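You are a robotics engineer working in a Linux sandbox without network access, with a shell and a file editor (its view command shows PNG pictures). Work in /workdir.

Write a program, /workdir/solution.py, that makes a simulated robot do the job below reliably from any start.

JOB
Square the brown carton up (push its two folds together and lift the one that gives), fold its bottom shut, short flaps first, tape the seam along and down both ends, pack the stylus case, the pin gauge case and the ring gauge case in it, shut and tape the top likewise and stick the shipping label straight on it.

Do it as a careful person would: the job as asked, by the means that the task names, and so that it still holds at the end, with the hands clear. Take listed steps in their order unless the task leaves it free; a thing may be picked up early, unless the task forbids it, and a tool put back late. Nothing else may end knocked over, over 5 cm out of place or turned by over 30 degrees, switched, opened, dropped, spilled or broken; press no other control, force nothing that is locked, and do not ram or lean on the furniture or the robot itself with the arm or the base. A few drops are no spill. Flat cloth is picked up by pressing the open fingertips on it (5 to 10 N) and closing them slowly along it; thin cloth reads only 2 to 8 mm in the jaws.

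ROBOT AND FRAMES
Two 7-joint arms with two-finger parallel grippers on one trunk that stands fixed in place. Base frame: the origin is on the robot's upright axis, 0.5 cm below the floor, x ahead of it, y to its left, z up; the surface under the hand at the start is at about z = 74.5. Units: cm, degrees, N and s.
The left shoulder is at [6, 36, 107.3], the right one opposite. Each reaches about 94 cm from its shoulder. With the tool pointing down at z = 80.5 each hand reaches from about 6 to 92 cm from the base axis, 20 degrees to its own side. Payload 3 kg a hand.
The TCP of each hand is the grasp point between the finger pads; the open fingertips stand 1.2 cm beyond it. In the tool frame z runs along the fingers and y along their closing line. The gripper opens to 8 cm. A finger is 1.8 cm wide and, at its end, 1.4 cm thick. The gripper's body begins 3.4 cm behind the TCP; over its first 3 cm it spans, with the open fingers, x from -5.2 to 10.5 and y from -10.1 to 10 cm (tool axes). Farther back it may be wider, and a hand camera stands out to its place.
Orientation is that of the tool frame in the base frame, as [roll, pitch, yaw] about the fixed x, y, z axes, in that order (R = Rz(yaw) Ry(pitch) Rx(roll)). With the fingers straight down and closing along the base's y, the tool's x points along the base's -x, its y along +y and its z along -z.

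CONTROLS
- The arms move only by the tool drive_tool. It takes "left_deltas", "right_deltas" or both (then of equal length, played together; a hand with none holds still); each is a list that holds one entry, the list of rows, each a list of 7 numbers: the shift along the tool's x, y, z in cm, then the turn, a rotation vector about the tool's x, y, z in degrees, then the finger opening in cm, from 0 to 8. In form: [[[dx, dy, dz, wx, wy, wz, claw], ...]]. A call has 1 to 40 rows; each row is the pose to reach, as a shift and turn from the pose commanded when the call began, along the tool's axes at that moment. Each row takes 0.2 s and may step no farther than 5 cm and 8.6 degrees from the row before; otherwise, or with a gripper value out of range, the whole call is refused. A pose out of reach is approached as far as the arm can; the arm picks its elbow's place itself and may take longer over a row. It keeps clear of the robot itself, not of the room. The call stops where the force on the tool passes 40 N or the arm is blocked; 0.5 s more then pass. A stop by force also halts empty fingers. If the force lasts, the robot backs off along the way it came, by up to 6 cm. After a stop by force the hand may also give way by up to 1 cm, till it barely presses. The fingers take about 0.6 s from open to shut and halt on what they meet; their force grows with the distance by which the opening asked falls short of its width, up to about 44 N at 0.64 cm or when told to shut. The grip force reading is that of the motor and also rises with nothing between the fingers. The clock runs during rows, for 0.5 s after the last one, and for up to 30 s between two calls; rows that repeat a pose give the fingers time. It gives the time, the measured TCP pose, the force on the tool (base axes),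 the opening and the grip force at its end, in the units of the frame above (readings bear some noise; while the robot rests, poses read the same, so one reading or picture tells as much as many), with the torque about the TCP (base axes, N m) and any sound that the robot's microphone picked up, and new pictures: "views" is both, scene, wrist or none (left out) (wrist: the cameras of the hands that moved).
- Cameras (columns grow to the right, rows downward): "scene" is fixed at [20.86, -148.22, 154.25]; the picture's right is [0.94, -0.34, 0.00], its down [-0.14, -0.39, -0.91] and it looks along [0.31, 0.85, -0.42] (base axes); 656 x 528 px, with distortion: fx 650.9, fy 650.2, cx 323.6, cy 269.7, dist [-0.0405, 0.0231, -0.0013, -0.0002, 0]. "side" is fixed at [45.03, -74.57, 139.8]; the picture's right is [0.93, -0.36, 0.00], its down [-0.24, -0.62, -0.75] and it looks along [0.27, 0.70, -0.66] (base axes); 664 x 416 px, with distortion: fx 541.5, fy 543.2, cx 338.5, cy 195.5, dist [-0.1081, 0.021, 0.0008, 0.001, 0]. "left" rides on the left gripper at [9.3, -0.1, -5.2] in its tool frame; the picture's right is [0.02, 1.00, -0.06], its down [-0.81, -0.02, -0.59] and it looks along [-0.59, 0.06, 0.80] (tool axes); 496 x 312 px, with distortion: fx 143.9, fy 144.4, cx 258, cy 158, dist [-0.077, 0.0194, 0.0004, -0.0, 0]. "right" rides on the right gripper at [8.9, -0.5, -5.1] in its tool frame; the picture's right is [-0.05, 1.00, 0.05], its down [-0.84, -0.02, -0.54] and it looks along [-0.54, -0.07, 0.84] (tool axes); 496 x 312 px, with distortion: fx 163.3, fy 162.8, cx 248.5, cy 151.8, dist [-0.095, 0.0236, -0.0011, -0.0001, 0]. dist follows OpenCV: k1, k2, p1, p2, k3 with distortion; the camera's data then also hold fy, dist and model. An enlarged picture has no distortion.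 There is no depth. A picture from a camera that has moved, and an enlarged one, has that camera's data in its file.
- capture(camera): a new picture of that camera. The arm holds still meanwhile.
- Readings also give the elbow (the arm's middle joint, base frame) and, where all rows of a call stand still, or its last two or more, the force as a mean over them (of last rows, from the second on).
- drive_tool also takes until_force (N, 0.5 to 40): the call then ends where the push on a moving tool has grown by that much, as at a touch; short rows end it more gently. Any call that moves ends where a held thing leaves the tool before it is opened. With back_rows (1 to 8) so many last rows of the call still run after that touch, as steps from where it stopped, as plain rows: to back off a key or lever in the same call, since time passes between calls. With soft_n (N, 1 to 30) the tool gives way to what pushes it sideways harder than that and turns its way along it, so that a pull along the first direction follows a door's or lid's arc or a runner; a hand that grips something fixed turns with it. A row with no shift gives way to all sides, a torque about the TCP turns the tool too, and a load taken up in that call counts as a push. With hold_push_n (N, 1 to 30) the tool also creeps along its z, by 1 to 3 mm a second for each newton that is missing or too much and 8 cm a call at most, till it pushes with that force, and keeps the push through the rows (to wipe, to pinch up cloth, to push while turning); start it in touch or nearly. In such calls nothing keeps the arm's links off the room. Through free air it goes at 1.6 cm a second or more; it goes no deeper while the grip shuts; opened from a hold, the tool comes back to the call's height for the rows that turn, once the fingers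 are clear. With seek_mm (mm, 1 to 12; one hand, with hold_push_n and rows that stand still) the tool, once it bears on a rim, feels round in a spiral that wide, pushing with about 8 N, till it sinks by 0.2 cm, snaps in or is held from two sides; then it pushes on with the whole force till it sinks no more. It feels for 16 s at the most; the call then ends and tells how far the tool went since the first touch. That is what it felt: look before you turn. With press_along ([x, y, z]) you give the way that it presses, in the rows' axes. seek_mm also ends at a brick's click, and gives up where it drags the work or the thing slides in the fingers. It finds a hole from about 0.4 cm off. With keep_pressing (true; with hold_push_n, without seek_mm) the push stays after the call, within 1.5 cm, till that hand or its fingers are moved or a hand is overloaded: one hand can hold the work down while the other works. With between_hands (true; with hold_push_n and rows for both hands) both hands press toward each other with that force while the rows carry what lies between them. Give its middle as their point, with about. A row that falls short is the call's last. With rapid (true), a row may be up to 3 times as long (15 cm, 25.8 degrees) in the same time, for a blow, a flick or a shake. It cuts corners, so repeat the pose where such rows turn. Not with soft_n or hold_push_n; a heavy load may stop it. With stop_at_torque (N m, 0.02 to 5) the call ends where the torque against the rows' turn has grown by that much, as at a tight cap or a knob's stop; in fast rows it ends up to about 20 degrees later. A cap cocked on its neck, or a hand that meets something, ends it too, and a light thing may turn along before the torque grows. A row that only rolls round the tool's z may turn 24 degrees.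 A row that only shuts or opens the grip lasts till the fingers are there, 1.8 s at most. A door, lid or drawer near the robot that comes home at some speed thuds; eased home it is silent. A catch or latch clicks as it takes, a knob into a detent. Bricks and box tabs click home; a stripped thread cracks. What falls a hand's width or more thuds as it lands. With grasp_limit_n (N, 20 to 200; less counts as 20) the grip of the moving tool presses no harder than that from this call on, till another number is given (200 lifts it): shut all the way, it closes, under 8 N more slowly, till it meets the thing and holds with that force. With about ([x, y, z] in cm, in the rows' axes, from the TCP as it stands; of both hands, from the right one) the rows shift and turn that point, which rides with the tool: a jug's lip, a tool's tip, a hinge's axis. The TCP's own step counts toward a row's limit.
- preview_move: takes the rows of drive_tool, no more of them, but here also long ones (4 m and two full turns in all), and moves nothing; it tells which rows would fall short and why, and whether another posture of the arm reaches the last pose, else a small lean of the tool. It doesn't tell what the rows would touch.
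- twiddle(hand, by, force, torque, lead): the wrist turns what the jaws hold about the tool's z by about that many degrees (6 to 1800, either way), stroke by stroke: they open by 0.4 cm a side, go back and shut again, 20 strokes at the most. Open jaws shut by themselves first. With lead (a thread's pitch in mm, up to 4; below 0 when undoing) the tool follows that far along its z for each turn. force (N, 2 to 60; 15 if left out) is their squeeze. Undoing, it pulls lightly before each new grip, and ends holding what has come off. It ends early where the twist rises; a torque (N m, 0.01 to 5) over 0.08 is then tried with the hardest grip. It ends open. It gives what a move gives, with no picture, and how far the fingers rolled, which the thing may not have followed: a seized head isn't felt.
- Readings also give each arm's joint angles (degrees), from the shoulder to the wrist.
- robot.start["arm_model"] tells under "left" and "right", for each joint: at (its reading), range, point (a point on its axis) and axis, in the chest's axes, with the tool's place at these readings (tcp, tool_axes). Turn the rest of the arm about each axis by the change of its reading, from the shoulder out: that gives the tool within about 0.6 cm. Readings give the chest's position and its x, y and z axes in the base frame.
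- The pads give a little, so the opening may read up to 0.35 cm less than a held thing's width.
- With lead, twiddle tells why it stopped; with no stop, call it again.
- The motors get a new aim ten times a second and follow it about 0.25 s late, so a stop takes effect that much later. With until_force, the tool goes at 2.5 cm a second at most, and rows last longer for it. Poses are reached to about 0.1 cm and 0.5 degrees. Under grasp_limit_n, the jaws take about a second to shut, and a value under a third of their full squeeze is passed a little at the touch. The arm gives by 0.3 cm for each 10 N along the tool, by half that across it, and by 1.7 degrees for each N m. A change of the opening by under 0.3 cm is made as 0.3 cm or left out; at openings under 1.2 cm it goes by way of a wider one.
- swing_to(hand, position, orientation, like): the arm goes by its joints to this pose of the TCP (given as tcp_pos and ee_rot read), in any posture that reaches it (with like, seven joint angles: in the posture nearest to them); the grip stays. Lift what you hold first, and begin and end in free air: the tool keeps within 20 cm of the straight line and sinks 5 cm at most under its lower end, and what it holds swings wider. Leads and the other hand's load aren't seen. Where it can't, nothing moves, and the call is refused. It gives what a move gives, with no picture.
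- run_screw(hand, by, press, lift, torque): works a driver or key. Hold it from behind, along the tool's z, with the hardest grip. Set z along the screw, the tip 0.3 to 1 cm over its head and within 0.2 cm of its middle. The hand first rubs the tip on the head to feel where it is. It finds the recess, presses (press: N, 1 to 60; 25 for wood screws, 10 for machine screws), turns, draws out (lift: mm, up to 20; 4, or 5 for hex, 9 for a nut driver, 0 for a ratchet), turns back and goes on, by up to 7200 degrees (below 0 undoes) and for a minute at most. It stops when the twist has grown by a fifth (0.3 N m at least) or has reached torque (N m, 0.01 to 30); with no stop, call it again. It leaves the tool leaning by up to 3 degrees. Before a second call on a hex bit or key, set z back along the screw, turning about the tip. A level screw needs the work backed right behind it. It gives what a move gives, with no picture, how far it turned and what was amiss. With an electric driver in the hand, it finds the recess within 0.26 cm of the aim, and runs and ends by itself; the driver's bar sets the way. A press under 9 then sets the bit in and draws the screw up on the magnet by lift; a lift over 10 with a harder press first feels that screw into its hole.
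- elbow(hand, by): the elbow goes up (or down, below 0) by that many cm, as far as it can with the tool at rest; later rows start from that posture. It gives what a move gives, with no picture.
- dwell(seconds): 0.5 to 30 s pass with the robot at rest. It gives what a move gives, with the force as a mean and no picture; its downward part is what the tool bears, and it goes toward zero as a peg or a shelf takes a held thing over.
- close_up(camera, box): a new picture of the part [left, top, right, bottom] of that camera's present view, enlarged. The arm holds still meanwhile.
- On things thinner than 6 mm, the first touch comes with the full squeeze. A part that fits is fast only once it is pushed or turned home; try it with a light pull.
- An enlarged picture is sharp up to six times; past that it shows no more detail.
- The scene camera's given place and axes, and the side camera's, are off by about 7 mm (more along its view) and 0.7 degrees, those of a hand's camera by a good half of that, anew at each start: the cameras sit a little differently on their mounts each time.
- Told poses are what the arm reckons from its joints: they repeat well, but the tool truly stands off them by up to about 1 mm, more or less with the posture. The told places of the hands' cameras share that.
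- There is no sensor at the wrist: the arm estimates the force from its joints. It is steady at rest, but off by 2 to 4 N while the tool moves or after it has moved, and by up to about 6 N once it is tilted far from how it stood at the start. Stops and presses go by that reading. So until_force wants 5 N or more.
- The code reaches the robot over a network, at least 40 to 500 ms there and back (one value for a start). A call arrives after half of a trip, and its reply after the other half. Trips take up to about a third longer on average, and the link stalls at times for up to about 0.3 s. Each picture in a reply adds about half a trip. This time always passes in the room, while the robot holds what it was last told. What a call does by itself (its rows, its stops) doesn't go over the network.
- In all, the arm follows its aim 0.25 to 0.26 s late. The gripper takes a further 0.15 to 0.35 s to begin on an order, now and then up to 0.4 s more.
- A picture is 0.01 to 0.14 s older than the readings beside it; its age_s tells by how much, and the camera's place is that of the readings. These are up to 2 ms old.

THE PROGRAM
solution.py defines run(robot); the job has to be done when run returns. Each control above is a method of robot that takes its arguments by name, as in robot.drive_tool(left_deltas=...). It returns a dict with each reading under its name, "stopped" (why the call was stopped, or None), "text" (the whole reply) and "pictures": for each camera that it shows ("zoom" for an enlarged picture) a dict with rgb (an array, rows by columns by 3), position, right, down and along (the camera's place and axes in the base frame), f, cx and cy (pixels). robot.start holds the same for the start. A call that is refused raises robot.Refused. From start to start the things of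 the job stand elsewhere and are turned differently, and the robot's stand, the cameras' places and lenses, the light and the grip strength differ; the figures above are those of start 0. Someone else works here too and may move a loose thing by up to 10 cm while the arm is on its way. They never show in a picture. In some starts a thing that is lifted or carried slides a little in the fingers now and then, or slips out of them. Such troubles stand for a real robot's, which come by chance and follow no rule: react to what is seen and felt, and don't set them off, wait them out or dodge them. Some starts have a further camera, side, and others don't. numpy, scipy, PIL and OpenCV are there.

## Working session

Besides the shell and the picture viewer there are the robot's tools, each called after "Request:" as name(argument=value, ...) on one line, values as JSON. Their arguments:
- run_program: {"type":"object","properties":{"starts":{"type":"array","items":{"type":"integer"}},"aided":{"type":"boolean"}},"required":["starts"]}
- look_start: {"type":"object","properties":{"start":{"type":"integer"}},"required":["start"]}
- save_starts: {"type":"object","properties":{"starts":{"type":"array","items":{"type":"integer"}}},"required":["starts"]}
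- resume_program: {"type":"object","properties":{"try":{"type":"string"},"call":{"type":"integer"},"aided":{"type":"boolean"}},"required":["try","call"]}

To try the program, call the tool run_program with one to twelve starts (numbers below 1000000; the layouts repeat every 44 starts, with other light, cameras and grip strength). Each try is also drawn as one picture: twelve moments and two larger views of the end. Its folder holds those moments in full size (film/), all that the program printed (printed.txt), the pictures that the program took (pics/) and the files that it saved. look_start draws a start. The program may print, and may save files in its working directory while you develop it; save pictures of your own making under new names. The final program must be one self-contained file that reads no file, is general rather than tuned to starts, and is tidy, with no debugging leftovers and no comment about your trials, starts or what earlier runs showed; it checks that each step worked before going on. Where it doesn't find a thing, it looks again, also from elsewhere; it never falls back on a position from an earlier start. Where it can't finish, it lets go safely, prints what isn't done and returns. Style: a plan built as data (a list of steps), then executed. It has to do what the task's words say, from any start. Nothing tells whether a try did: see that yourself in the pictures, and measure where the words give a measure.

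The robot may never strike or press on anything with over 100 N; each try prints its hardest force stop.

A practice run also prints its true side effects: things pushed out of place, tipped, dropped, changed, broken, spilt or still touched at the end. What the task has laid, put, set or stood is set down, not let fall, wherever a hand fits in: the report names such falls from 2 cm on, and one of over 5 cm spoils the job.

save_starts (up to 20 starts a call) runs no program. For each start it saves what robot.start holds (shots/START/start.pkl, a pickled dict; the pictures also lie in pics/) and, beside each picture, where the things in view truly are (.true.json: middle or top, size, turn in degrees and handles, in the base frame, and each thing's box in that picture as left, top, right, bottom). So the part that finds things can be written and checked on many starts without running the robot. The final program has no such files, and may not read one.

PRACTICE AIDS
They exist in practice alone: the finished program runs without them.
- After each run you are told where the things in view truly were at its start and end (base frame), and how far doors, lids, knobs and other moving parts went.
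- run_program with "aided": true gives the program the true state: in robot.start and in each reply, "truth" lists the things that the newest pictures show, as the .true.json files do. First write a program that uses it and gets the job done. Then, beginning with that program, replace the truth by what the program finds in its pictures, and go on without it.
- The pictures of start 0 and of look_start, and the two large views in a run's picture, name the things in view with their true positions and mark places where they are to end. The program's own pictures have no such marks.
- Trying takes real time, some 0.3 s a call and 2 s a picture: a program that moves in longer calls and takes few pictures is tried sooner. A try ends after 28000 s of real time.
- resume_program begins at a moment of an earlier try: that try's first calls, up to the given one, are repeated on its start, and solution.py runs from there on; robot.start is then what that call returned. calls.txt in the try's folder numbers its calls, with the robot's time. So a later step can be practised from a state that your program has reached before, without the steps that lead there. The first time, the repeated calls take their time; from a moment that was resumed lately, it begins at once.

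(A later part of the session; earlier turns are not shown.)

```bash
cd /workdir && cat src/30_vision.py src/50_bench.py
```

```text
# ---------------------------------------------------------------- vision

# For each colour: how much a pixel has it, and what grows toward it at an edge (warmth, green, light).
COLOURS = {
    'card': (lambda warm, green, light: ramp(warm, .3, .5) * ramp(green, -.25, -.15), (1, 0, 0)),
    'brown': (lambda warm, green, light: ramp(warm - 2 * green, .25, .5) * ramp(green, -.3, -.2), (1, -2.5, -.8)),
    'red': (lambda warm, green, light: ramp(green, -.1, -.22), (0, -2.5, 0)),
    'blue': (lambda warm, green, light: ramp(warm, -.2, -.4) * ramp(green, .25, .15), (-1.2, 0, -.6)),
    'black': (lambda warm, green, light: ramp(light, -.8, -1.2) * ramp(abs(warm + .1), .6, .4), (0, 0, -.8)),
    'white': (lambda warm, green, light: ramp(light, -.9, -.5), (0, 0, .8)),
    'bench': (lambda warm, green, light: ramp(abs(warm + .05), .25, .17) * ramp(abs(green), .1, .05)
              * ramp(light, -1.3, -1), None),
}
GAMMA = 2.2  # edges are blurred evenly only in linear light


def sample(image, pixels, outside=0.):
    flat = pixels.reshape(-1, 2).T
    values = ndimage.map_coordinates(image, flat[::-1], order=1, cval=outside)
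    return values.reshape(pixels.shape[:-1])


class View:
    """A picture of a hand's camera. The eye holds that camera's colour cast and the error of its mount."""

    def __init__(self, picture, tool, opening, eye):
        self.picture, self.tool, self.eye = picture, tool, eye
        self.mount(eye['mount'])
        logs = np.log(cv2.GaussianBlur(np.float32(picture['rgb']), (0, 0), .8) + 6)
        red, green, blue = np.moveaxis(logs, 2, 0)
        self.warm, self.green, self.light = red - blue, green - (red + blue) / 2, logs.mean(2)
        self.planes = np.moveaxis(np.float32(picture['rgb']), 2, 0) ** GAMMA
        self.clear = np.ones_like(red)
        self.clear = self.without(apply(tool, part) for part in hand_parts(opening)).clear

    def mount(self, error):
        turn = self.tool[:3, :3]
        told = np.column_stack([self.picture[k] for k in ('right', 'down', 'along')])
        self.place = self.picture['position'] + turn @ error[:3]
        self.axes = cv2.Rodrigues(turn @ np.radians(error[3:]))[0] @ told

    def without(self, bodies):
        """This view with what some convex bodies cover left out."""
        view = copy(self)
        for body in bodies:
            view.clear = view.clear * (1 - self.cover(body))
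        return view

    def cover(self, body):
        """The pixels that a convex body covers."""
        corners = np.float32(np.clip(self.flat(body), -20, 20))
        hull = cv2.convexHull(corners)[:, 0]
        rim = np.concatenate(np.linspace(hull, np.roll(hull, -1, 0), 12, axis=1))
        return cv2.fillPoly(np.zeros_like(self.clear), [np.int32(self.pixels(rim).round())], 1)

    def flat(self, points):
        seen = (points - self.place) @ self.axes
        return seen[..., :2] / np.maximum(seen[..., 2:], .3)

    def pixels(self, flat):
        p = self.picture
        if p.get('dist') is not None:
            k1, k2, p1, p2 = p['dist'][:4]
            near = np.clip(flat, -3, 3)
            r2 = np.minimum((near ** 2).sum(-1, keepdims=True), 6)
            flat = flat * (1 + r2 * (k1 + r2 * k2) + 2 * (near @ [p2, p1])[..., None]) + r2 * [p2, p1]
        return flat * [p['f'], p.get('fy', p['f'])] + [p['cx'], p['cy']]

    def read(self, image, points):
        return sample(image, self.pixels(self.flat(points)))

    def tint(self, name):
        """How much each pixel has a colour, from 0 to 1."""
        warm, green = self.eye['cast']
        bright = np.percentile(self.light[::4, ::4], 97)
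        return COLOURS[name][0](self.warm - warm, self.green - green, self.light - bright)

    def contrast(self, name):
        return np.dstack([self.warm, self.green, self.light]) @ np.float32(COLOURS[name][1])

    def balance(self, points):
        """Take the commonest pale colour at these points of the bench for grey."""
        seen = points[self.read(self.clear, points) > .9]
        hues = np.column_stack([self.read(self.warm, seen), self.read(self.green, seen)])
        cast = np.median(hues[(abs(hues) < [.55, .2]).all(1)], 0)
        for _ in range(4):
            cast = np.median(hues[(abs(hues - cast) < [.18, .07]).all(1)], 0)
        self.eye['cast'] = cast


def slope(image):
    return np.dstack([ndimage.gaussian_filter(image, .8, order=order) for order in ((0, 1), (1, 0))])


def search(shape, start, colour, views, radius, yaws, cell=.5):
    """Slide and turn a shape (x, y, yaw, ...) to where it covers its colour best. Gives (score, values)."""
    points = np.concatenate(shape(start))
    middle = np.array([start[0], start[1], points[:, 2].mean()])
    turned = [np.r_[start[:2], start[2] + yaw, start[3:]] for yaw in yaws]
    steps, scores = int(radius / cell), 0
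    for view in views:
        def shadow(body):
            rays = body - view.place
            far = (middle[2] - view.place[2]) / np.minimum(rays[:, 2:], -4)
            return (view.place + rays * far - middle)[:, 1::-1] / cell
        shadows = [[shadow(body) for body in shape(values)] for values in turned]
        half = int(min(max(abs(s).max() for bodies in shadows for s in bodies), 50 / cell)) + 6
        span = np.arange(-half - steps, half + steps + 1) * cell
        ground = middle + span[:, None, None] * X + span[:, None] * Y
        pixels = view.pixels(view.flat(ground))
        edges = slope(sample(view.contrast(colour), pixels))
        edges /= np.hypot(np.linalg.norm(edges, axis=2, keepdims=True), .07)
        seen = np.dstack([sample(view.tint(colour), pixels) - .5, edges])
        seen = np.float32(seen * ndimage.minimum_filter(sample(view.clear, pixels), 7)[..., None])
        maps = []
        for bodies in shadows:
            inside = np.zeros((2 * half + 1,) * 2, np.float32)
            for body in bodies:
                cv2.fillConvexPoly(inside, cv2.convexHull(np.int32((body + half) * 16)), 1, shift=4)
            around = cv2.dilate(inside, np.ones((7, 7))) - inside
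            rim = slope(inside)
            pattern = np.dstack([inside / inside.sum() - around / around.sum(), rim / np.linalg.norm(rim, axis=2).sum()])
            maps.append(cv2.matchTemplate(seen, pattern, cv2.TM_CCORR) / 2)
        scores = scores + np.array(maps) / len(views)
    best, i, j = np.unravel_index(scores.argmax(), scores.shape)
    turned[best][:2] += (i - steps) * cell, (j - steps) * cell
    return scores.max(), turned[best]


def outline(bodies, view):
    """Points of the bodies' outline in a view, as (corner, next corner, share), and their outward normals."""
    corners = np.concatenate(bodies)
    flat = view.flat(corners)
    first = np.cumsum([0] + [len(body) for body in bodies])
    hulls, marks = [], []
    for k, (low, high) in enumerate(zip(first, first[1:])):
        a = low + cv2.convexHull(np.float32(flat[low:high]), returnPoints=False).ravel()
        b = np.roll(a, -1)
        along = flat[b] - flat[a]
        length = np.linalg.norm(along, axis=1) + 1e-9
        hulls.append((a, b, length, along[:, ::-1] * [1, -1] / length[:, None]))
    pitch = min(np.ptp(flat, axis=0).max(), 2) / 40
    for k, (a, b, length, normal) in enumerate(hulls):
        ends = np.cumsum(length)
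        at = np.arange(pitch / 2, ends[-1], pitch)
        edge = np.searchsorted(ends, at)
        marks.append((np.full(len(at), k), a[edge], b[edge], 1 - (ends[edge] - at) / length[edge], normal[edge]))
    owner, a, b, share, normal = map(np.concatenate, zip(*marks))
    share = share[:, None]
    beside = view.flat(corners[a] + share * (corners[b] - corners[a])) + normal * pitch * .7
    keep = np.ones(len(a), bool)
    for k, (starts, _, _, normals) in enumerate(hulls):
        for probe in (beside, beside - normal * pitch * .65):
            keep &= (owner == k) | ((probe @ normals.T) > (flat[starts] * normals).sum(1)).any(1)
    return a[keep], b[keep], share[keep], normal[keep]


def trace(bodies, view, contrast, span):
    """Look for edges within span of the bodies' outline.

    Gives a function that tells how far other corners leave the outline off those edges, and the number of
    points that were in sight."""
    a, b, share, normal = outline(bodies, view)
    corners = np.concatenate(bodies)
    points = corners[a] + share * (corners[b] - corners[a])
    depth = np.maximum((points - view.place) @ view.axes[:, 2], 1)
    step = np.maximum(span / 10 / depth, .4 / view.picture['f'])[:, None]
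    start = view.flat(points)
    pixels = view.pixels(start[:, None] + (step * np.arange(-15, 16))[..., None] * normal[:, None])
    drop = ndimage.gaussian_filter1d(-sample(contrast, pixels), 1.8, order=1)[:, 4:-4] * 4.5
    crest = (drop[:, 1:-1] >= drop[:, :-2]) & (drop[:, 1:-1] > drop[:, 2:])
    worth = crest * np.tanh(drop[:, 1:-1] / .4) * (1 - .4 * np.linspace(-1, 1, 21) ** 2)
    best = 1 + worth.argmax(1)
    change = sum(ndimage.gaussian_filter1d(sample(plane, pixels), 1.5, order=1) ** 2 for plane in view.planes)
    offset, reach = best - 11., np.maximum(1.5 / view.picture['f'] / step, 2)
    for _ in range(4):
        weight = change * np.exp(-((np.arange(-15, 16) - offset[:, None]) / reach) ** 2 / 2) + 1e-9
        offset = weight @ np.arange(-15, 16) / weight.sum(1)
    sighted = sample(view.clear, pixels).min(1) > .9
    ok = sighted & (worth.max(1) > .25)
    edge = start + normal * step * offset[:, None]
    a, b, share, normal, depth, edge = (v[ok] for v in (a, b, share, normal, depth, edge))

    def misses(moved):
        return ((view.flat(moved[a] + share * (moved[b] - moved[a])) - edge) * normal).sum(1) * depth
    return misses, sighted.sum()


def fit(shape, start, slack, colour, views, spans=(1.6, 1, .6, .4)):
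    """Fit a shape's outline to its colour's edges. Slack tells how far each value may be off.

    Gives (the share of the outline that meets an edge, values)."""
    start, slack = np.array(start, float), np.array(slack, float)
    values, free = start.copy(), np.flatnonzero(slack)
    contrasts = [view.contrast(colour) for view in views]
    for span in spans:
        bodies = shape(values)
        traces = [trace(bodies, view, contrast, span) for view, contrast in zip(views, contrasts)]

        def misses(at):
            corners = np.concatenate(shape(at))
            return np.concatenate([miss(corners) for miss, _ in traces])
        miss = misses(values)
        slopes = np.column_stack([(misses(values + .01 * np.eye(len(values))[k]) - miss) / .01 for k in free])
        change = np.zeros(len(free))
        for scale in (span, span / 2, span / 4, span / 4):
            weight = 6 / (1 + ((miss + slopes @ change) / scale) ** 2) ** 2
            change = -np.linalg.solve(slopes.T * weight @ slopes + np.diag(slack[free] ** -2),
                                      slopes.T @ (weight * miss) + (values - start)[free] / slack[free] ** 2)
        values[free] += change
    return (abs(misses(values)) < .3).sum() / max(sum(count for _, count in traces), 40), values


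# ---------------------------------------------------------------- room on the bench

def cells(points):
    return tuple(np.clip(np.int32(points[..., k] - AREA[0, 0, k] + .5), 0, AREA.shape[k] - 1) for k in (0, 1))


def lowest(points):
    """The lowest of the points over each patch of ground."""
    points = points[np.argsort(points[:, 2])]
    return points[np.unique(np.floor(points[:, :2] / 1.5), axis=0, return_index=True)[1]]


def spread(frames, points):
    """The points in each of many frames."""
    return points @ np.swapaxes(frames[..., :3, :3], -1, -2) + frames[..., None, :3, 3]


def sweep(stations):
    return np.concatenate([apply(T, hand_points(opening)) for T, opening in stations])


def strain(hand, tools, longest=66):
    """By how much the worst of some poses is too near to the shoulder or too far from it."""
    lengths = stretch(hand, tools)
    return np.maximum(np.maximum(29 - lengths, lengths - longest), 0).max(-1)


class Bench:
    """What stands where on the bench, and where there is room to work."""

    def __init__(self, z, edge, leaflet, clutter, things):
        self.z, self.edge, self.clutter, self.things = z, edge, clutter, things
        frame, half = leaflet
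        self.leaflet = [apply(frame, block((0, 4), (-half, half), (k - 1.5, k))) for k in np.arange(1.5, 29, 1.5)]
        self.clutter &= self.heights(self.bulk(things), 6) <= z

    def bulk(self, names):
        return [body for name in names for body in KINDS[name].bulk(self.things[name])]

    def fixtures(self):
        return self.leaflet + self.bulk(name for name in self.things if name not in CASES)

    def cases(self):
        return [name for name in CASES if name in self.things]

    def heights(self, bodies, margin):
        """How high the bodies reach within a margin of each cm of the area."""
        tops = np.zeros(AREA.shape[:2], np.float32)
        for body in sorted(bodies, key=lambda body: body[:, 2].max()):
            hull = cv2.convexHull(np.int32((body - AREA[0, 0])[:, 1::-1] * 16))
            cv2.fillConvexPoly(tops, hull, float(body[:, 2].max()), shift=4)
        return cv2.dilate(tops, cv2.getStructuringElement(cv2.MORPH_ELLIPSE, (2 * margin + 1,) * 2))

    def crowding(self, bodies, points, margins=(1, 2, 4)):
        """For each set of points, the share of the margins round the bodies that it enters."""
        at = cells(points)
        return np.mean([(self.heights(bodies, m)[at] + m / 2 > points[..., 2]).any(-1) for m in margins], 0)

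    def overhang(self, points):
        return np.maximum(self.edge[1] - points @ self.edge[0], 0).max(-1)

    def trouble(self, points):
        """What it costs to sweep each set of points: fixtures must stay clear, cases would have to be set aside."""
        return (40 * self.crowding(self.fixtures(), points) ** 3
                + sum(4 * self.crowding(self.bulk([name]), points, (2, 2, 2, 4)) for name in self.cases()))

    def in_the_way(self, points):
        return [name for name in self.cases() if self.crowding(self.bulk([name]), points, (2,))]

    def spot(self, needs, present, symmetry):
        """The best frame for a stage of the work, and the points that the stage sweeps there."""
        choices = block(range(40, 78, 2), range(-40, 21, 2), needs.yaws)
        yaw = np.mean(needs.yaws) + wrap(present[2] - np.mean(needs.yaws), symmetry)
        choices = np.r_[choices, [[*present[:2], np.clip(yaw, needs.yaws[0] - 3, needs.yaws[-1] + 3)]]]
        frames = np.array([level(x, y, self.z, yaw) for x, y, yaw in choices])
        effort = np.linalg.norm(choices[:, :2] - present[:2], axis=1) + abs(choices[:, 2] - yaw) / 6
        costs = (.08 * effort + (effort > .1) + 4 * self.overhang(spread(frames, needs.footing))
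                 + ((choices[:, 2] - np.mean(needs.yaws)) / 25) ** 2 + ((choices[:, 1] + 10) / 20) ** 2)
        for hand, stations in needs.stations.items():
            costs += strain(hand, frames[:, None] @ np.array([T for T, _ in stations])) ** 2 / 2
        points = lowest(np.r_[needs.swept, sweep(needs.stations[LEFT] + needs.stations[RIGHT])])
        few = np.argsort(costs)[:1500]
        costs = costs[few] + self.trouble(spread(frames[few], points))
        best = frames[few[costs.argmin()]]
        self.cost = costs.min()
        return best, apply(best, points)

    def route(self, start, goal, footing):
        """Frames that slide a footing from one (x, y, yaw) to another, if need be turning it on a third spot."""
        def steps(*stops):
            return np.concatenate([np.linspace(a, b, 9)[1:] for a, b in zip(stops, stops[1:])])
        routes = [steps(*np.linspace(start, goal, 4))]
        for via in (start + goal)[:2] / 2 + block(range(-15, 16, 3), range(-18, 19, 3), (0,))[:, :2]:
            routes.append(steps(start, np.r_[via, start[2]], np.r_[via, goal[2]], goal))
        routes = np.array(routes)
        frames = np.array([[level(x, y, self.z, yaw) for x, y, yaw in route] for route in routes])
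        points = spread(frames[:, 1:], footing).reshape(len(routes), -1, 3)
        costs = (.1 * np.linalg.norm(np.diff(routes[..., :2], axis=1), axis=2).sum(1) + self.trouble(points)
                 + 40 * (self.heights(self.fixtures(), 0)[cells(points)] > self.z).sum(1) ** .5
                 + 4 * self.overhang(frames[..., :3, 3] - 9 * self.edge[0]))
        return list(frames[costs.argmin()]), points[costs.argmin()]

    def free_places(self, swept, bodies):
        """Places for a case on bare bench or mat, clear of swept points and bodies, each with its room."""
        taken = self.clutter | (self.heights(self.fixtures() + bodies, 2) > 0) | (AREA @ self.edge[0] < self.edge[1])
        low = np.zeros_like(taken)
        low[cells(swept[swept[:, 2] < self.z + 7])] = True
        room, distance = ndimage.distance_transform_edt(~taken), ndimage.distance_transform_edt(~low)
        free = ((room >= 7) & (distance >= 10))[::2, ::2]
        return AREA[::2, ::2][free] + self.z * Z, (np.minimum(room, 10) + np.minimum(distance, 24) / 3)[::2, ::2][free]
```

```bash
cd /workdir; cat build.py xp.sh lg.sh; cat dev/dbg.py dev/dbg2.py
```

```text
#!/usr/bin/env python3
"""build.py final | [from=RUN:STEP] [last=N] [go] [keep]"""
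import sys, glob, base64, pickle, py_compile
src = ''.join(open(f).read() for f in sorted(glob.glob('/workdir/src/*.py')))
opt = dict((a.split('=') + [1])[:2] for a in sys.argv[1:])
if 'final' in opt:
    src = src.replace("    def report(self, *_):\n        pass\n\n", "")
    src = ''.join(l for l in src.splitlines(True) if 'self.report(' not in l and '# dev' not in l)
else:
    state, first = '', 0
    if 'from' in opt:
        r, first = opt['from'].split(':'); d = glob.glob(f'/workdir/runs/{r}*')[0]; raw = open(f'{d}/state_{first}.pkl', 'rb').read()
        state = base64.b64encode(raw).decode(); print('resume', d, 'call', pickle.loads(raw)[-1])
    src += f"\nSTATE={state!r}\nFIRST={first};LAST={opt.get('last', 99)};STOP={'go' not in opt};KEEP={'keep' in opt}\n" + open('/workdir/dev/dbg.py').read() + open('/workdir/dev/dbg2.py').read()
open('/workdir/solution.py', 'w').write(src); py_compile.compile('/workdir/solution.py', doraise=True)
#!/bin/bash
# xp.sh [build args] <<E : dev build with an appended experiment that may redefine run / PLAN
/workdir/build.py "$@"; cat >> /workdir/solution.py; python3 -m py_compile /workdir/solution.py
#!/bin/bash
# lg.sh [run-prefix] [tail n] : log of a run + montage of its last fits/peeks in /tmp/m.png
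D=$(ls -d /workdir/runs/${1}* | sort -V | tail -1); echo $D; tail -${2:-200} $D/log.txt | cut -c1-260; cat $D/printed.txt


# ================= development layer
import pickle, base64, traceback, time
np.set_printoptions(precision=2, suppress=True, linewidth=200)
def log(*a):
    with open('log.txt', 'a') as f: print(*a, file=f)
DBG = {'n': 0, 'truth': {}, 'fresh': {}, 'views': []}
_call, _drive, _look = Rig.call, Rig.drive, Rig.look
def call(self, control, **kw):
    DBG['n'] += 1
    r = _call(self, control, **kw)
    if r.get('truth'):
        DBG['fresh'] = {t['name']: t for t in r['truth']}; DBG['truth'].update(DBG['fresh'])
    if control == 'swing_to': log(f"#{DBG['n']} t={r['t']} swing", kw['hand'], np.array(r[kw['hand'] + '_joint angles']).round())
    return r
def drive(self, paths, options):
    try: return _drive(self, paths, options)
    finally:
        r = self.reading; msg = f"#{DBG['n']} t={r['t']}"
        for h, p in paths.items():
            e = apart(p[-1][0], self.tool(h))
            msg += f" {h[0]}:{self.tool(h)[:3,3].round(1)} e={e[0]:.2f} F={self.force(h).round()} g={self.opening(h):.1f}"
            q = np.array(r[h + '_joint angles'])
            if min((q - [-100, -99, -100, 6, -100, -33, -209]).min(), ([100, 99, 100, 174, 100, 179, 119] - q).min()) < 6: msg += f" q={q.round()}"
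        skip = ('stops so far', 't:', 'left_', 'right_', 'chest', 'truth')
        extra = ' | '.join(l for l in r['text'].split('\n') if l and not l.startswith(skip) and 'joints allow' not in l)
        log(' '.join(msg.replace('. ', ' ').replace('.]', ']').split()), angles(), 'TOUCH' if 'as was asked' in extra else extra[:220])
def angles():
    return ' '.join(f"{''.join(w[0] for w in n[13:].split()[:2])}={t['now']:.0f}" for n, t in sorted(DBG['fresh'].items()) if 'now' in t and n.startswith('brown') and abs(t['now']) > 1.6 and n[13:] not in ('back wall',))
def look(self, hand, at=None):
    v = _look(self, hand, at); v.n = DBG['n']
    DBG['views'].append((DBG['n'], hand, v.picture, v.tool, self.opening(hand), dict(DBG['fresh'])))
    return v
Rig.call, Rig.drive, Rig.look = call, drive, look
from PIL import Image
def report(self, what, score, values, shape, views):
    t = DBG['fresh'].get(what) or DBG['fresh'].get('red ' + what) or (what == 'carton' and self.state == 'standing' and DBG['fresh'].get('brown carton inside'))
    log(f'   {what} {score:.2f}', ' '.join(f'{v:.2f}' for v in values), *(['| true', t.get('centre', t.get('top')), t['yaw']] if t else []), angles() if what == 'carton' else '')
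    if views: pickle.dump((what, self.state, self.size and tuple(self.size), self.rim, self.carton, values, [(v.picture, v.tool, v.clear > .5, {k: x for k, x in v.eye.items() if k != 'last'}) for v in views], dict(DBG['truth'])), open(f'rep_{views[-1].n:03d}_{what.split()[0]}.pkl', 'wb'))
    for v in views:
        im = v.picture['rgb'].copy(); bodies = shape(values); c = np.concatenate(bodies)
        a, b, s, n = outline(bodies, v)
        for p in v.pixels(v.flat(c[a] + s * (c[b] - c[a]))):
            if abs(p).max() < 5000: cv2.circle(im, tuple(int(round(x)) for x in p), 1, (0, 255, 0), -1)
        Image.fromarray(im).save(f"fit_{v.n:03d}_{what.split()[0]}.jpg")
Worker.report = report
def dump(packer, k):
    rig = packer.rig; state = dict(packer.__dict__); del state['rig']
    eyes = {h: {a: b for a, b in e.items() if a != 'last'} for h, e in rig.eyes.items()}
    if state['bench']: state['bench'] = state['bench'].__dict__
    if state['size']: state['size'] = tuple(state['size'])
    pickle.dump((state, rig.aim, rig.claw, eyes, DBG['n']), open(f'state_{k}.pkl', 'wb'))
_init = Packer.__init__
def init(self, robot):
    _init(self, robot)
    if STATE:
        state, self.rig.aim, self.rig.claw, self.rig.eyes, DBG['n'] = pickle.loads(base64.b64decode(STATE))
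        self.__dict__.update(state)
        if self.size: self.size = Size(*self.size)
        if self.bench: b = Bench.__new__(Bench); b.__dict__ = self.bench; self.bench = b
Packer.__init__ = init
def peek(rig, p, r, cam='scene'):
    pic = DBG.get(cam) or DBG.setdefault(cam, rig.call('capture', camera=cam)['pictures'][cam])
    d = np.asarray(p) - pic['position']; z = d @ pic['along']; c = np.array([d @ pic['right'], d @ pic['down']]) / z * pic['f'] + [pic['cx'], pic['cy']]
    size = np.array(pic['rgb'].shape[1::-1]); half = size * min(pic['f'] * r / z / size[1], .5); c = np.clip(c, half, size - half)
    rig.call('close_up', camera=cam, box=[int(x) for x in np.r_[c - half, c + half]])
def wrapped(k, step):
    def action(packer, *a):
        if DBG.get('step') != k: dump(packer, k)
        DBG['step'] = k
        log(f"== {k} {step.what} (call {DBG['n']})")
        try: return step.action(packer, *a)
        except Exception as e:
            log('!!', repr(e)[:300] if isinstance(e, Failed) else traceback.format_exc()[-900:], [f'{f.name}:{f.lineno}' for f in traceback.extract_tb(e.__traceback__)][1:5])
            if packer.carton is not None: peek(packer.rig, packer.carton[[0, 1, 3]] + 10 * Z, 28)
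            if STOP: raise KeyboardInterrupt
            raise
    return step._replace(action=action)
PLAN = [wrapped(k, s) for k, s in enumerate(PLAN)][FIRST:LAST]
_run = run
def run(robot):
    packers = []
    def keep(self, robot): init(self, robot); packers.append(self)
    Packer.__init__ = keep
    try:
        _run(robot); dump(packers[0], LAST); log(f"== end (call {DBG['n']})")
    except KeyboardInterrupt: pass
    except Exception: log('!! crash', traceback.format_exc()[-600:])
    if KEEP: pickle.dump(DBG, open('data.pkl', 'wb'))
```

```bash
cd /workdir && ./build.py from=057:4 && cat dev/t4.py | head -80 && cat dev/l1.py dev/l2.py | head -90
```

```text
resume /workdir/runs/057_start2 call 62
def run(robot):
    g = Rig(robot)
    pic = g.snap('scene')
    def see(x=57, r=12): g.zoom_at('scene', pic, [x, -16, 90], r); g.angles()
    O = np.array([55.5, -15.8, 92.4]); W = 14.8
    GT = pose([5, 0, -.3], axes(-Z, -X) @ rot(Y, 0))
    def P(x, z, phi):
        R = rot(Z, 2) @ rot(Y, phi) @ np.column_stack([-Z, X, -Y])
        return pose(O + x * hd(2) + z * Z - R @ [23.4, -3.6, 0], R) @ GT
    assert g.r['right_finger_gap'] > 1
    g.go('right', P(13, -5, 5), v=2)
    g.go('right', P(10.5, -5, 2), v=.5)
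    g.go('right', [P(10.5, 0, 2), P(10.5, 1.3, -3), P(9, 1.25, -5), P(8, 1, -5), P(6.5, 1, -5)], v=.5)
    g.go('left', [shifted(g.aim['left'], [-1, .5, 1.3]), shifted(g.aim['left'], [-4, 16, 2.5])], v=2)
    S = pose(O + 5.8*Y + 1.25*Z, axes(-Y-Z, Z))
    g.go('left', [shifted(S, 6*Z+8*Y), shifted(S, .8*Z)], claw=7); g.go('left', shifted(S, -.1*Z), v=.3)
    O = O + 7 * hd(2)
    g.both(shifted(S, -.1*Z + 7*hd(2)), P(6.5, 1, -5), v=.7); g.angles()
    O[:2] = g.fresh['brown carton inside']['top'][:2]; log(O)
    g.go('right', [P(0, .9, -35), P(-8, .6, -55)], v=.8)
    g.go('right', [P(-11, .6, -60), P(-12.3, .1, -62), P(-12.5, -1.6, -65)], v=.5); see(52, 7)
    g.go('right', [P(-11.8, -1.8, -65)], v=.5); see(52, 7)
    g.go('right', [P(-11.7, -5.5, -65)], v=.5); see(52, 7)
    for phi in (-52, -44, -36, -28):
        g.go('right', P(-11.7, -5.5, phi), w=2); see(52, 7)
    g.go('right', P(-15, -5, -28), v=1); see(52)
    g.go('right', P(-15, 10, -28), v=3); g.go('left', shifted(g.aim['left'], 15*Z)); see(60, 16)
def run(robot):
    g = Rig(robot)
    c = np.array([76.4, 17.5, 82.0]); f = hd(22); s = np.cross(Z, f)
    R = axes(f * cd(35) - Z * sd(35), s)
    E = c - 5.7 * f
    T = pose(E + .4 * f, R)
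    g.go('right', pose([40, -30, 112], down(0))); pic = g.snap('scene')
    def see(p=c, r=11): g.zoom_at('scene', pic, p, r); log(g.fresh.get('shipping label'))
    g.go('left', [shifted(T, -6 * f + 12 * Z), shifted(T, -4 * f)], claw=2.5); log(g.q('left'))
    g.go('left', T, v=1); see()
    for cl in (1.3, 0):
        g.grip('left', cl); see()
    for d in (-.2 * f + 1 * Z, -.6 * f + 3 * Z, -2.5 * f + 7.5 * Z):
        g.go('left', shifted(T, d), v=.6); see(c + d / 2)
def run(robot):
    g = Rig(robot); g.claw['left'] = 0
    pic = g.snap('scene')
    f = hd(-20); s = np.cross(Z, f); E = np.array([63, -18, 75.8])
    def T(d, h, tilt): return pose(E + d * f + h * Z, axes(f * cd(tilt) - Z * sd(tilt), s))
    def see(p=E + 5 * f + 3 * Z, r=11): g.zoom_at('scene', pic, p, r); log(g.fresh.get('shipping label'))
    g.go('right', pose([40, -45, 112], down(0)))
    g.go('left', [shifted(g.aim['left'], 8 * Z), T(0, 18, 35)], v=2); see(E + 14 * Z)
    g.go('left', T(3, 9.5, 35), v=1); see()
    g.go('left', T(1.5, 6.5, 45), v=1); see()
    g.go('left', T(.8, 2.5, 65), v=1, w=4); see()
    g.grip('left', 1.5); see()
    g.go('left', T(-2, 4, 65), v=.6); see()
    g.go('left', T(-5, 14, 65), v=2); see()
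```

Request:
resume_program(try="057_start2", call=62, aided=true)

```text
start 2: the program ran to its end; ended at 166 s after 14 calls; force stops 1, the hardest at 40 N; side effects: parcel left bottom is still touched; parcel back bottom is still touched; parcel right bottom is still touched; parcel front bottom is still touched; picture: runs/060_start2/film.png
truly, at the start (base frame, cm): brown carton middle [64.6, -13.0, 75.0], turned -87.0 degrees; stylus case middle [64.8, 15.0, 76.2], turned -15.0 degrees; brown carton inside top [60.2, -13.2, 82.4], turned -87.0 degrees; pin gauge case middle [62.2, 3.1, 76.4], turned -134.0 degrees; ring gauge case middle [76.2, 5.6, 76.5], turned -95.0 degrees; shipping label middle [86.7, 12.5, 82.4], turned -100.0 degrees; brown carton back bottom flap middle [56.6, -27.9, 75.9], turned to 0.0 degrees (shut 90.0, open 0.0); brown carton right bottom flap middle [57.2, -30.5, 75.3], turned to -0.0 degrees (shut 90.0, open 0.0); brown carton back wall middle [65.3, -27.4, 75.9], turned to 178.0 degrees (shut 90.0, open 0.0); brown carton right wall middle [65.5, -30.1, 75.3], turned to 2.0 degrees (shut 90.0, open 0.0); brown carton front bottom flap middle [55.9, -13.5, 75.0], turned to 0.0 degrees (shut 90.0, open 0.0); brown carton left bottom flap middle [56.1, -10.8, 75.7], turned to 0.0 degrees (shut 90.0, open 0.0); brown carton back top flap middle [74.0, -27.0, 75.9], turned to 0.0 degrees (shut 90.0, open 0.0); brown carton right top flap middle [73.8, -29.6, 75.3], turned to -0.0 degrees (shut 90.0, open 0.0); brown carton left wall middle [64.5, -10.4, 75.7], turned to 2.0 degrees (shut 90.0, open 0.0); brown carton front top flap middle [73.3, -12.6, 75.0], turned to 0.0 degrees (shut 90.0, open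 0.0)
truly, at the end (base frame, cm): brown carton middle [47.0, -23.1, 87.2], turned -88.0 degrees; stylus case middle [64.8, 15.0, 76.2], turned -15.0 degrees; brown carton inside top [54.4, -22.9, 91.6], turned -88.0 degrees; pin gauge case middle [62.2, 3.1, 76.4], turned -134.0 degrees; ring gauge case middle [76.2, 5.6, 76.5], turned -95.0 degrees; shipping label middle [86.7, 12.5, 82.4], turned -100.0 degrees; brown carton right bottom flap middle [54.4, -29.3, 93.4], turned to 64.8 degrees (shut 90.0, open 0.0); brown carton left bottom flap middle [54.3, -15.8, 93.6], turned to 61.5 degrees (shut 90.0, open 0.0); brown carton left wall middle [54.1, -12.6, 87.2], turned to 92.3 degrees (shut 90.0, open 0.0); brown carton right wall middle [54.7, -32.6, 87.2], turned to 92.3 degrees (shut 90.0, open 0.0); brown carton back bottom flap middle [61.7, -22.1, 95.9], turned to 0.6 degrees (shut 90.0, open 0.0); brown carton front bottom flap middle [47.1, -23.1, 95.9], turned to 0.9 degrees (shut 90.0, open 0.0); brown carton back wall middle [61.8, -22.1, 87.2], turned to 87.7 degrees (shut 90.0, open 0.0); brown carton left top flap middle [54.1, -12.6, 78.9], turned to 0.0 degrees (shut 90.0, open 0.0); brown carton right top flap middle [54.7, -32.6, 78.9], turned to -0.0 degrees (shut 90.0, open 0.0); brown carton back top flap middle [61.7, -22.1, 78.5], turned to 1.8 degrees (shut 90.0, open 0.0)
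truly, parts that move: brown carton back bottom flap turns from 90 (shut) to 0 (open) degrees: 0 at the start, -0.1 to 0.6 on the way, 0.6 at the end; brown carton right bottom flap turns from 90 (shut) to 0 (open) degrees: -0 at the start, -0.3 to 64.8 on the way, 64.8 at the end; brown carton back wall turns from 90 (shut) to 0 (open) degrees: 178 at the start, 87.7 to 178 on the way, 87.7 at the end; brown carton right wall turns from 90 (shut) to 0 (open) degrees: 2 at the start, 2 to 92.3 on the way, 92.3 at the end; brown carton front bottom flap turns from 90 (shut) to 0 (open) degrees: 0 at the start, 0 to 0.9 on the way, 0.9 at the end; brown carton left bottom flap turns from 90 (shut) to 0 (open) degrees: 0 at the start, 0 to 61.5 on the way, 61.5 at the end; brown carton back top flap turns from 90 (shut) to 0 (open) degrees: 0 at the start, 0 to 1.8 on the way, 1.8 at the end; brown carton right top flap turns from 90 (shut) to 0 (open) degrees: -0 at the start, -0 to -0 on the way, -0 at the end
```

```bash
cd /workdir && ./lg.sh 060 30; ls runs/060_start2 runs/060_start2/pics
```

```text
/workdir/runs/060_start2
== 4 fold the short bottom flaps (call 62)
   spot 1.88 54.00 -22.00 -90.00 
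#63 t=135.4 r:[ 58.9 -20 102.4] e=0.09 F=[-0 1 1] g=4.0 l:[ 38 15 114.9] e=0.05 F=[-1 1 -1] g=0.0 lw=64 rw=64 
#64 t=136.9 r:[ 58.8 -20 98.3] e=0.06 F=[-0 2 0] g=4.0 lw=64 rw=64 
#65 t=138.7 r:[ 58.8 -20 98.3] e=0.07 F=[-0 2 0] g=0.3 lw=64 rw=64 
#66 t=144.7 r:[ 60.6 -21.9 98.3] e=0.07 F=[-1 1 -0] g=0.3 lw=65 rw=65 
#67 t=146.4 r:[ 60.6 -22 98.3] e=0.06 F=[-1 1 -0] g=4.0 lw=65 rw=65 
#68 t=147.6 r:[ 60.6 -22 103.4] e=0.08 F=[-0 0 0] g=4.0 lw=65 rw=65 
#69 t=151.4 l:[ 37.9 6 114.9] e=0.07 F=[-1 0 -1] g=0.0 r:[ 38 -50 114.8] e=0.05 F=[ 0 1 -0] g=0.0 lw=65 rw=65 
   carton 0.92 53.86 -22.37 -89.95 74.86 65.01 0.00 0.00 | true [54.5, -19.2, 91.6] -90.0 lw=65 rw=65
   spot 0.44 53.86 -22.37 -89.95 
#72 t=158.1 l:[48.5 -7 94.1] e=0.07 F=[-1 2 1] g=7.7 q=[ 28 15 12 130 117 40 33] r:[ 59.2 -37.7 94.1] e=0.09 F=[2 2 1] g=7.7 lw=65 rw=65 
#73 t=160.9 l:[ 49.1 -11.3 94 ] e=0.09 F=[-3 5 -0] g=6.5 q=[ 30 19 13 123 119 36 34] r:[ 58.6 -33.4 94 ] e=0.06 F=[ 2 -2 -1] g=6.5 lb=4 lw=67 rb=4 rw=67 
#74 t=165.5 l:[ 49.5 -14.4 94.2] e=0.65 F=[-4 6 6] g=6.5 q=[ 33 23 14 117 124 31 30] r:[ 59.2 -30.6 94.2] e=0.71 F=[ 3 -2 5] g=6.5 bt=2 lb=61 lw=92 rb=64 rw=92 stopped in row 20 (left hand): the force on the tool passed its limit at 40 N (the readings are from
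!! Failed('stopped in row 20 (left hand): the force on the tool passed its limit at 40 N (the readings are from after the stop); the commanded pose is now the measured one') ['fold_shorts:1422', 'move:189', 'drive:1489', 'drive:206']
runs/060_start2:
calls.txt
film
film.png
fit_070_carton.jpg
fit_071_carton.jpg
log.txt
pics
printed.txt
rep_071_carton.pkl
solution.py
state_4.pkl

runs/060_start2/pics:
084_right.json
084_right.png
094_left.json
094_left.png
095_right.json
095_right.png
100_scene.json
100_scene.png
101_zoom.json
101_zoom.png
```

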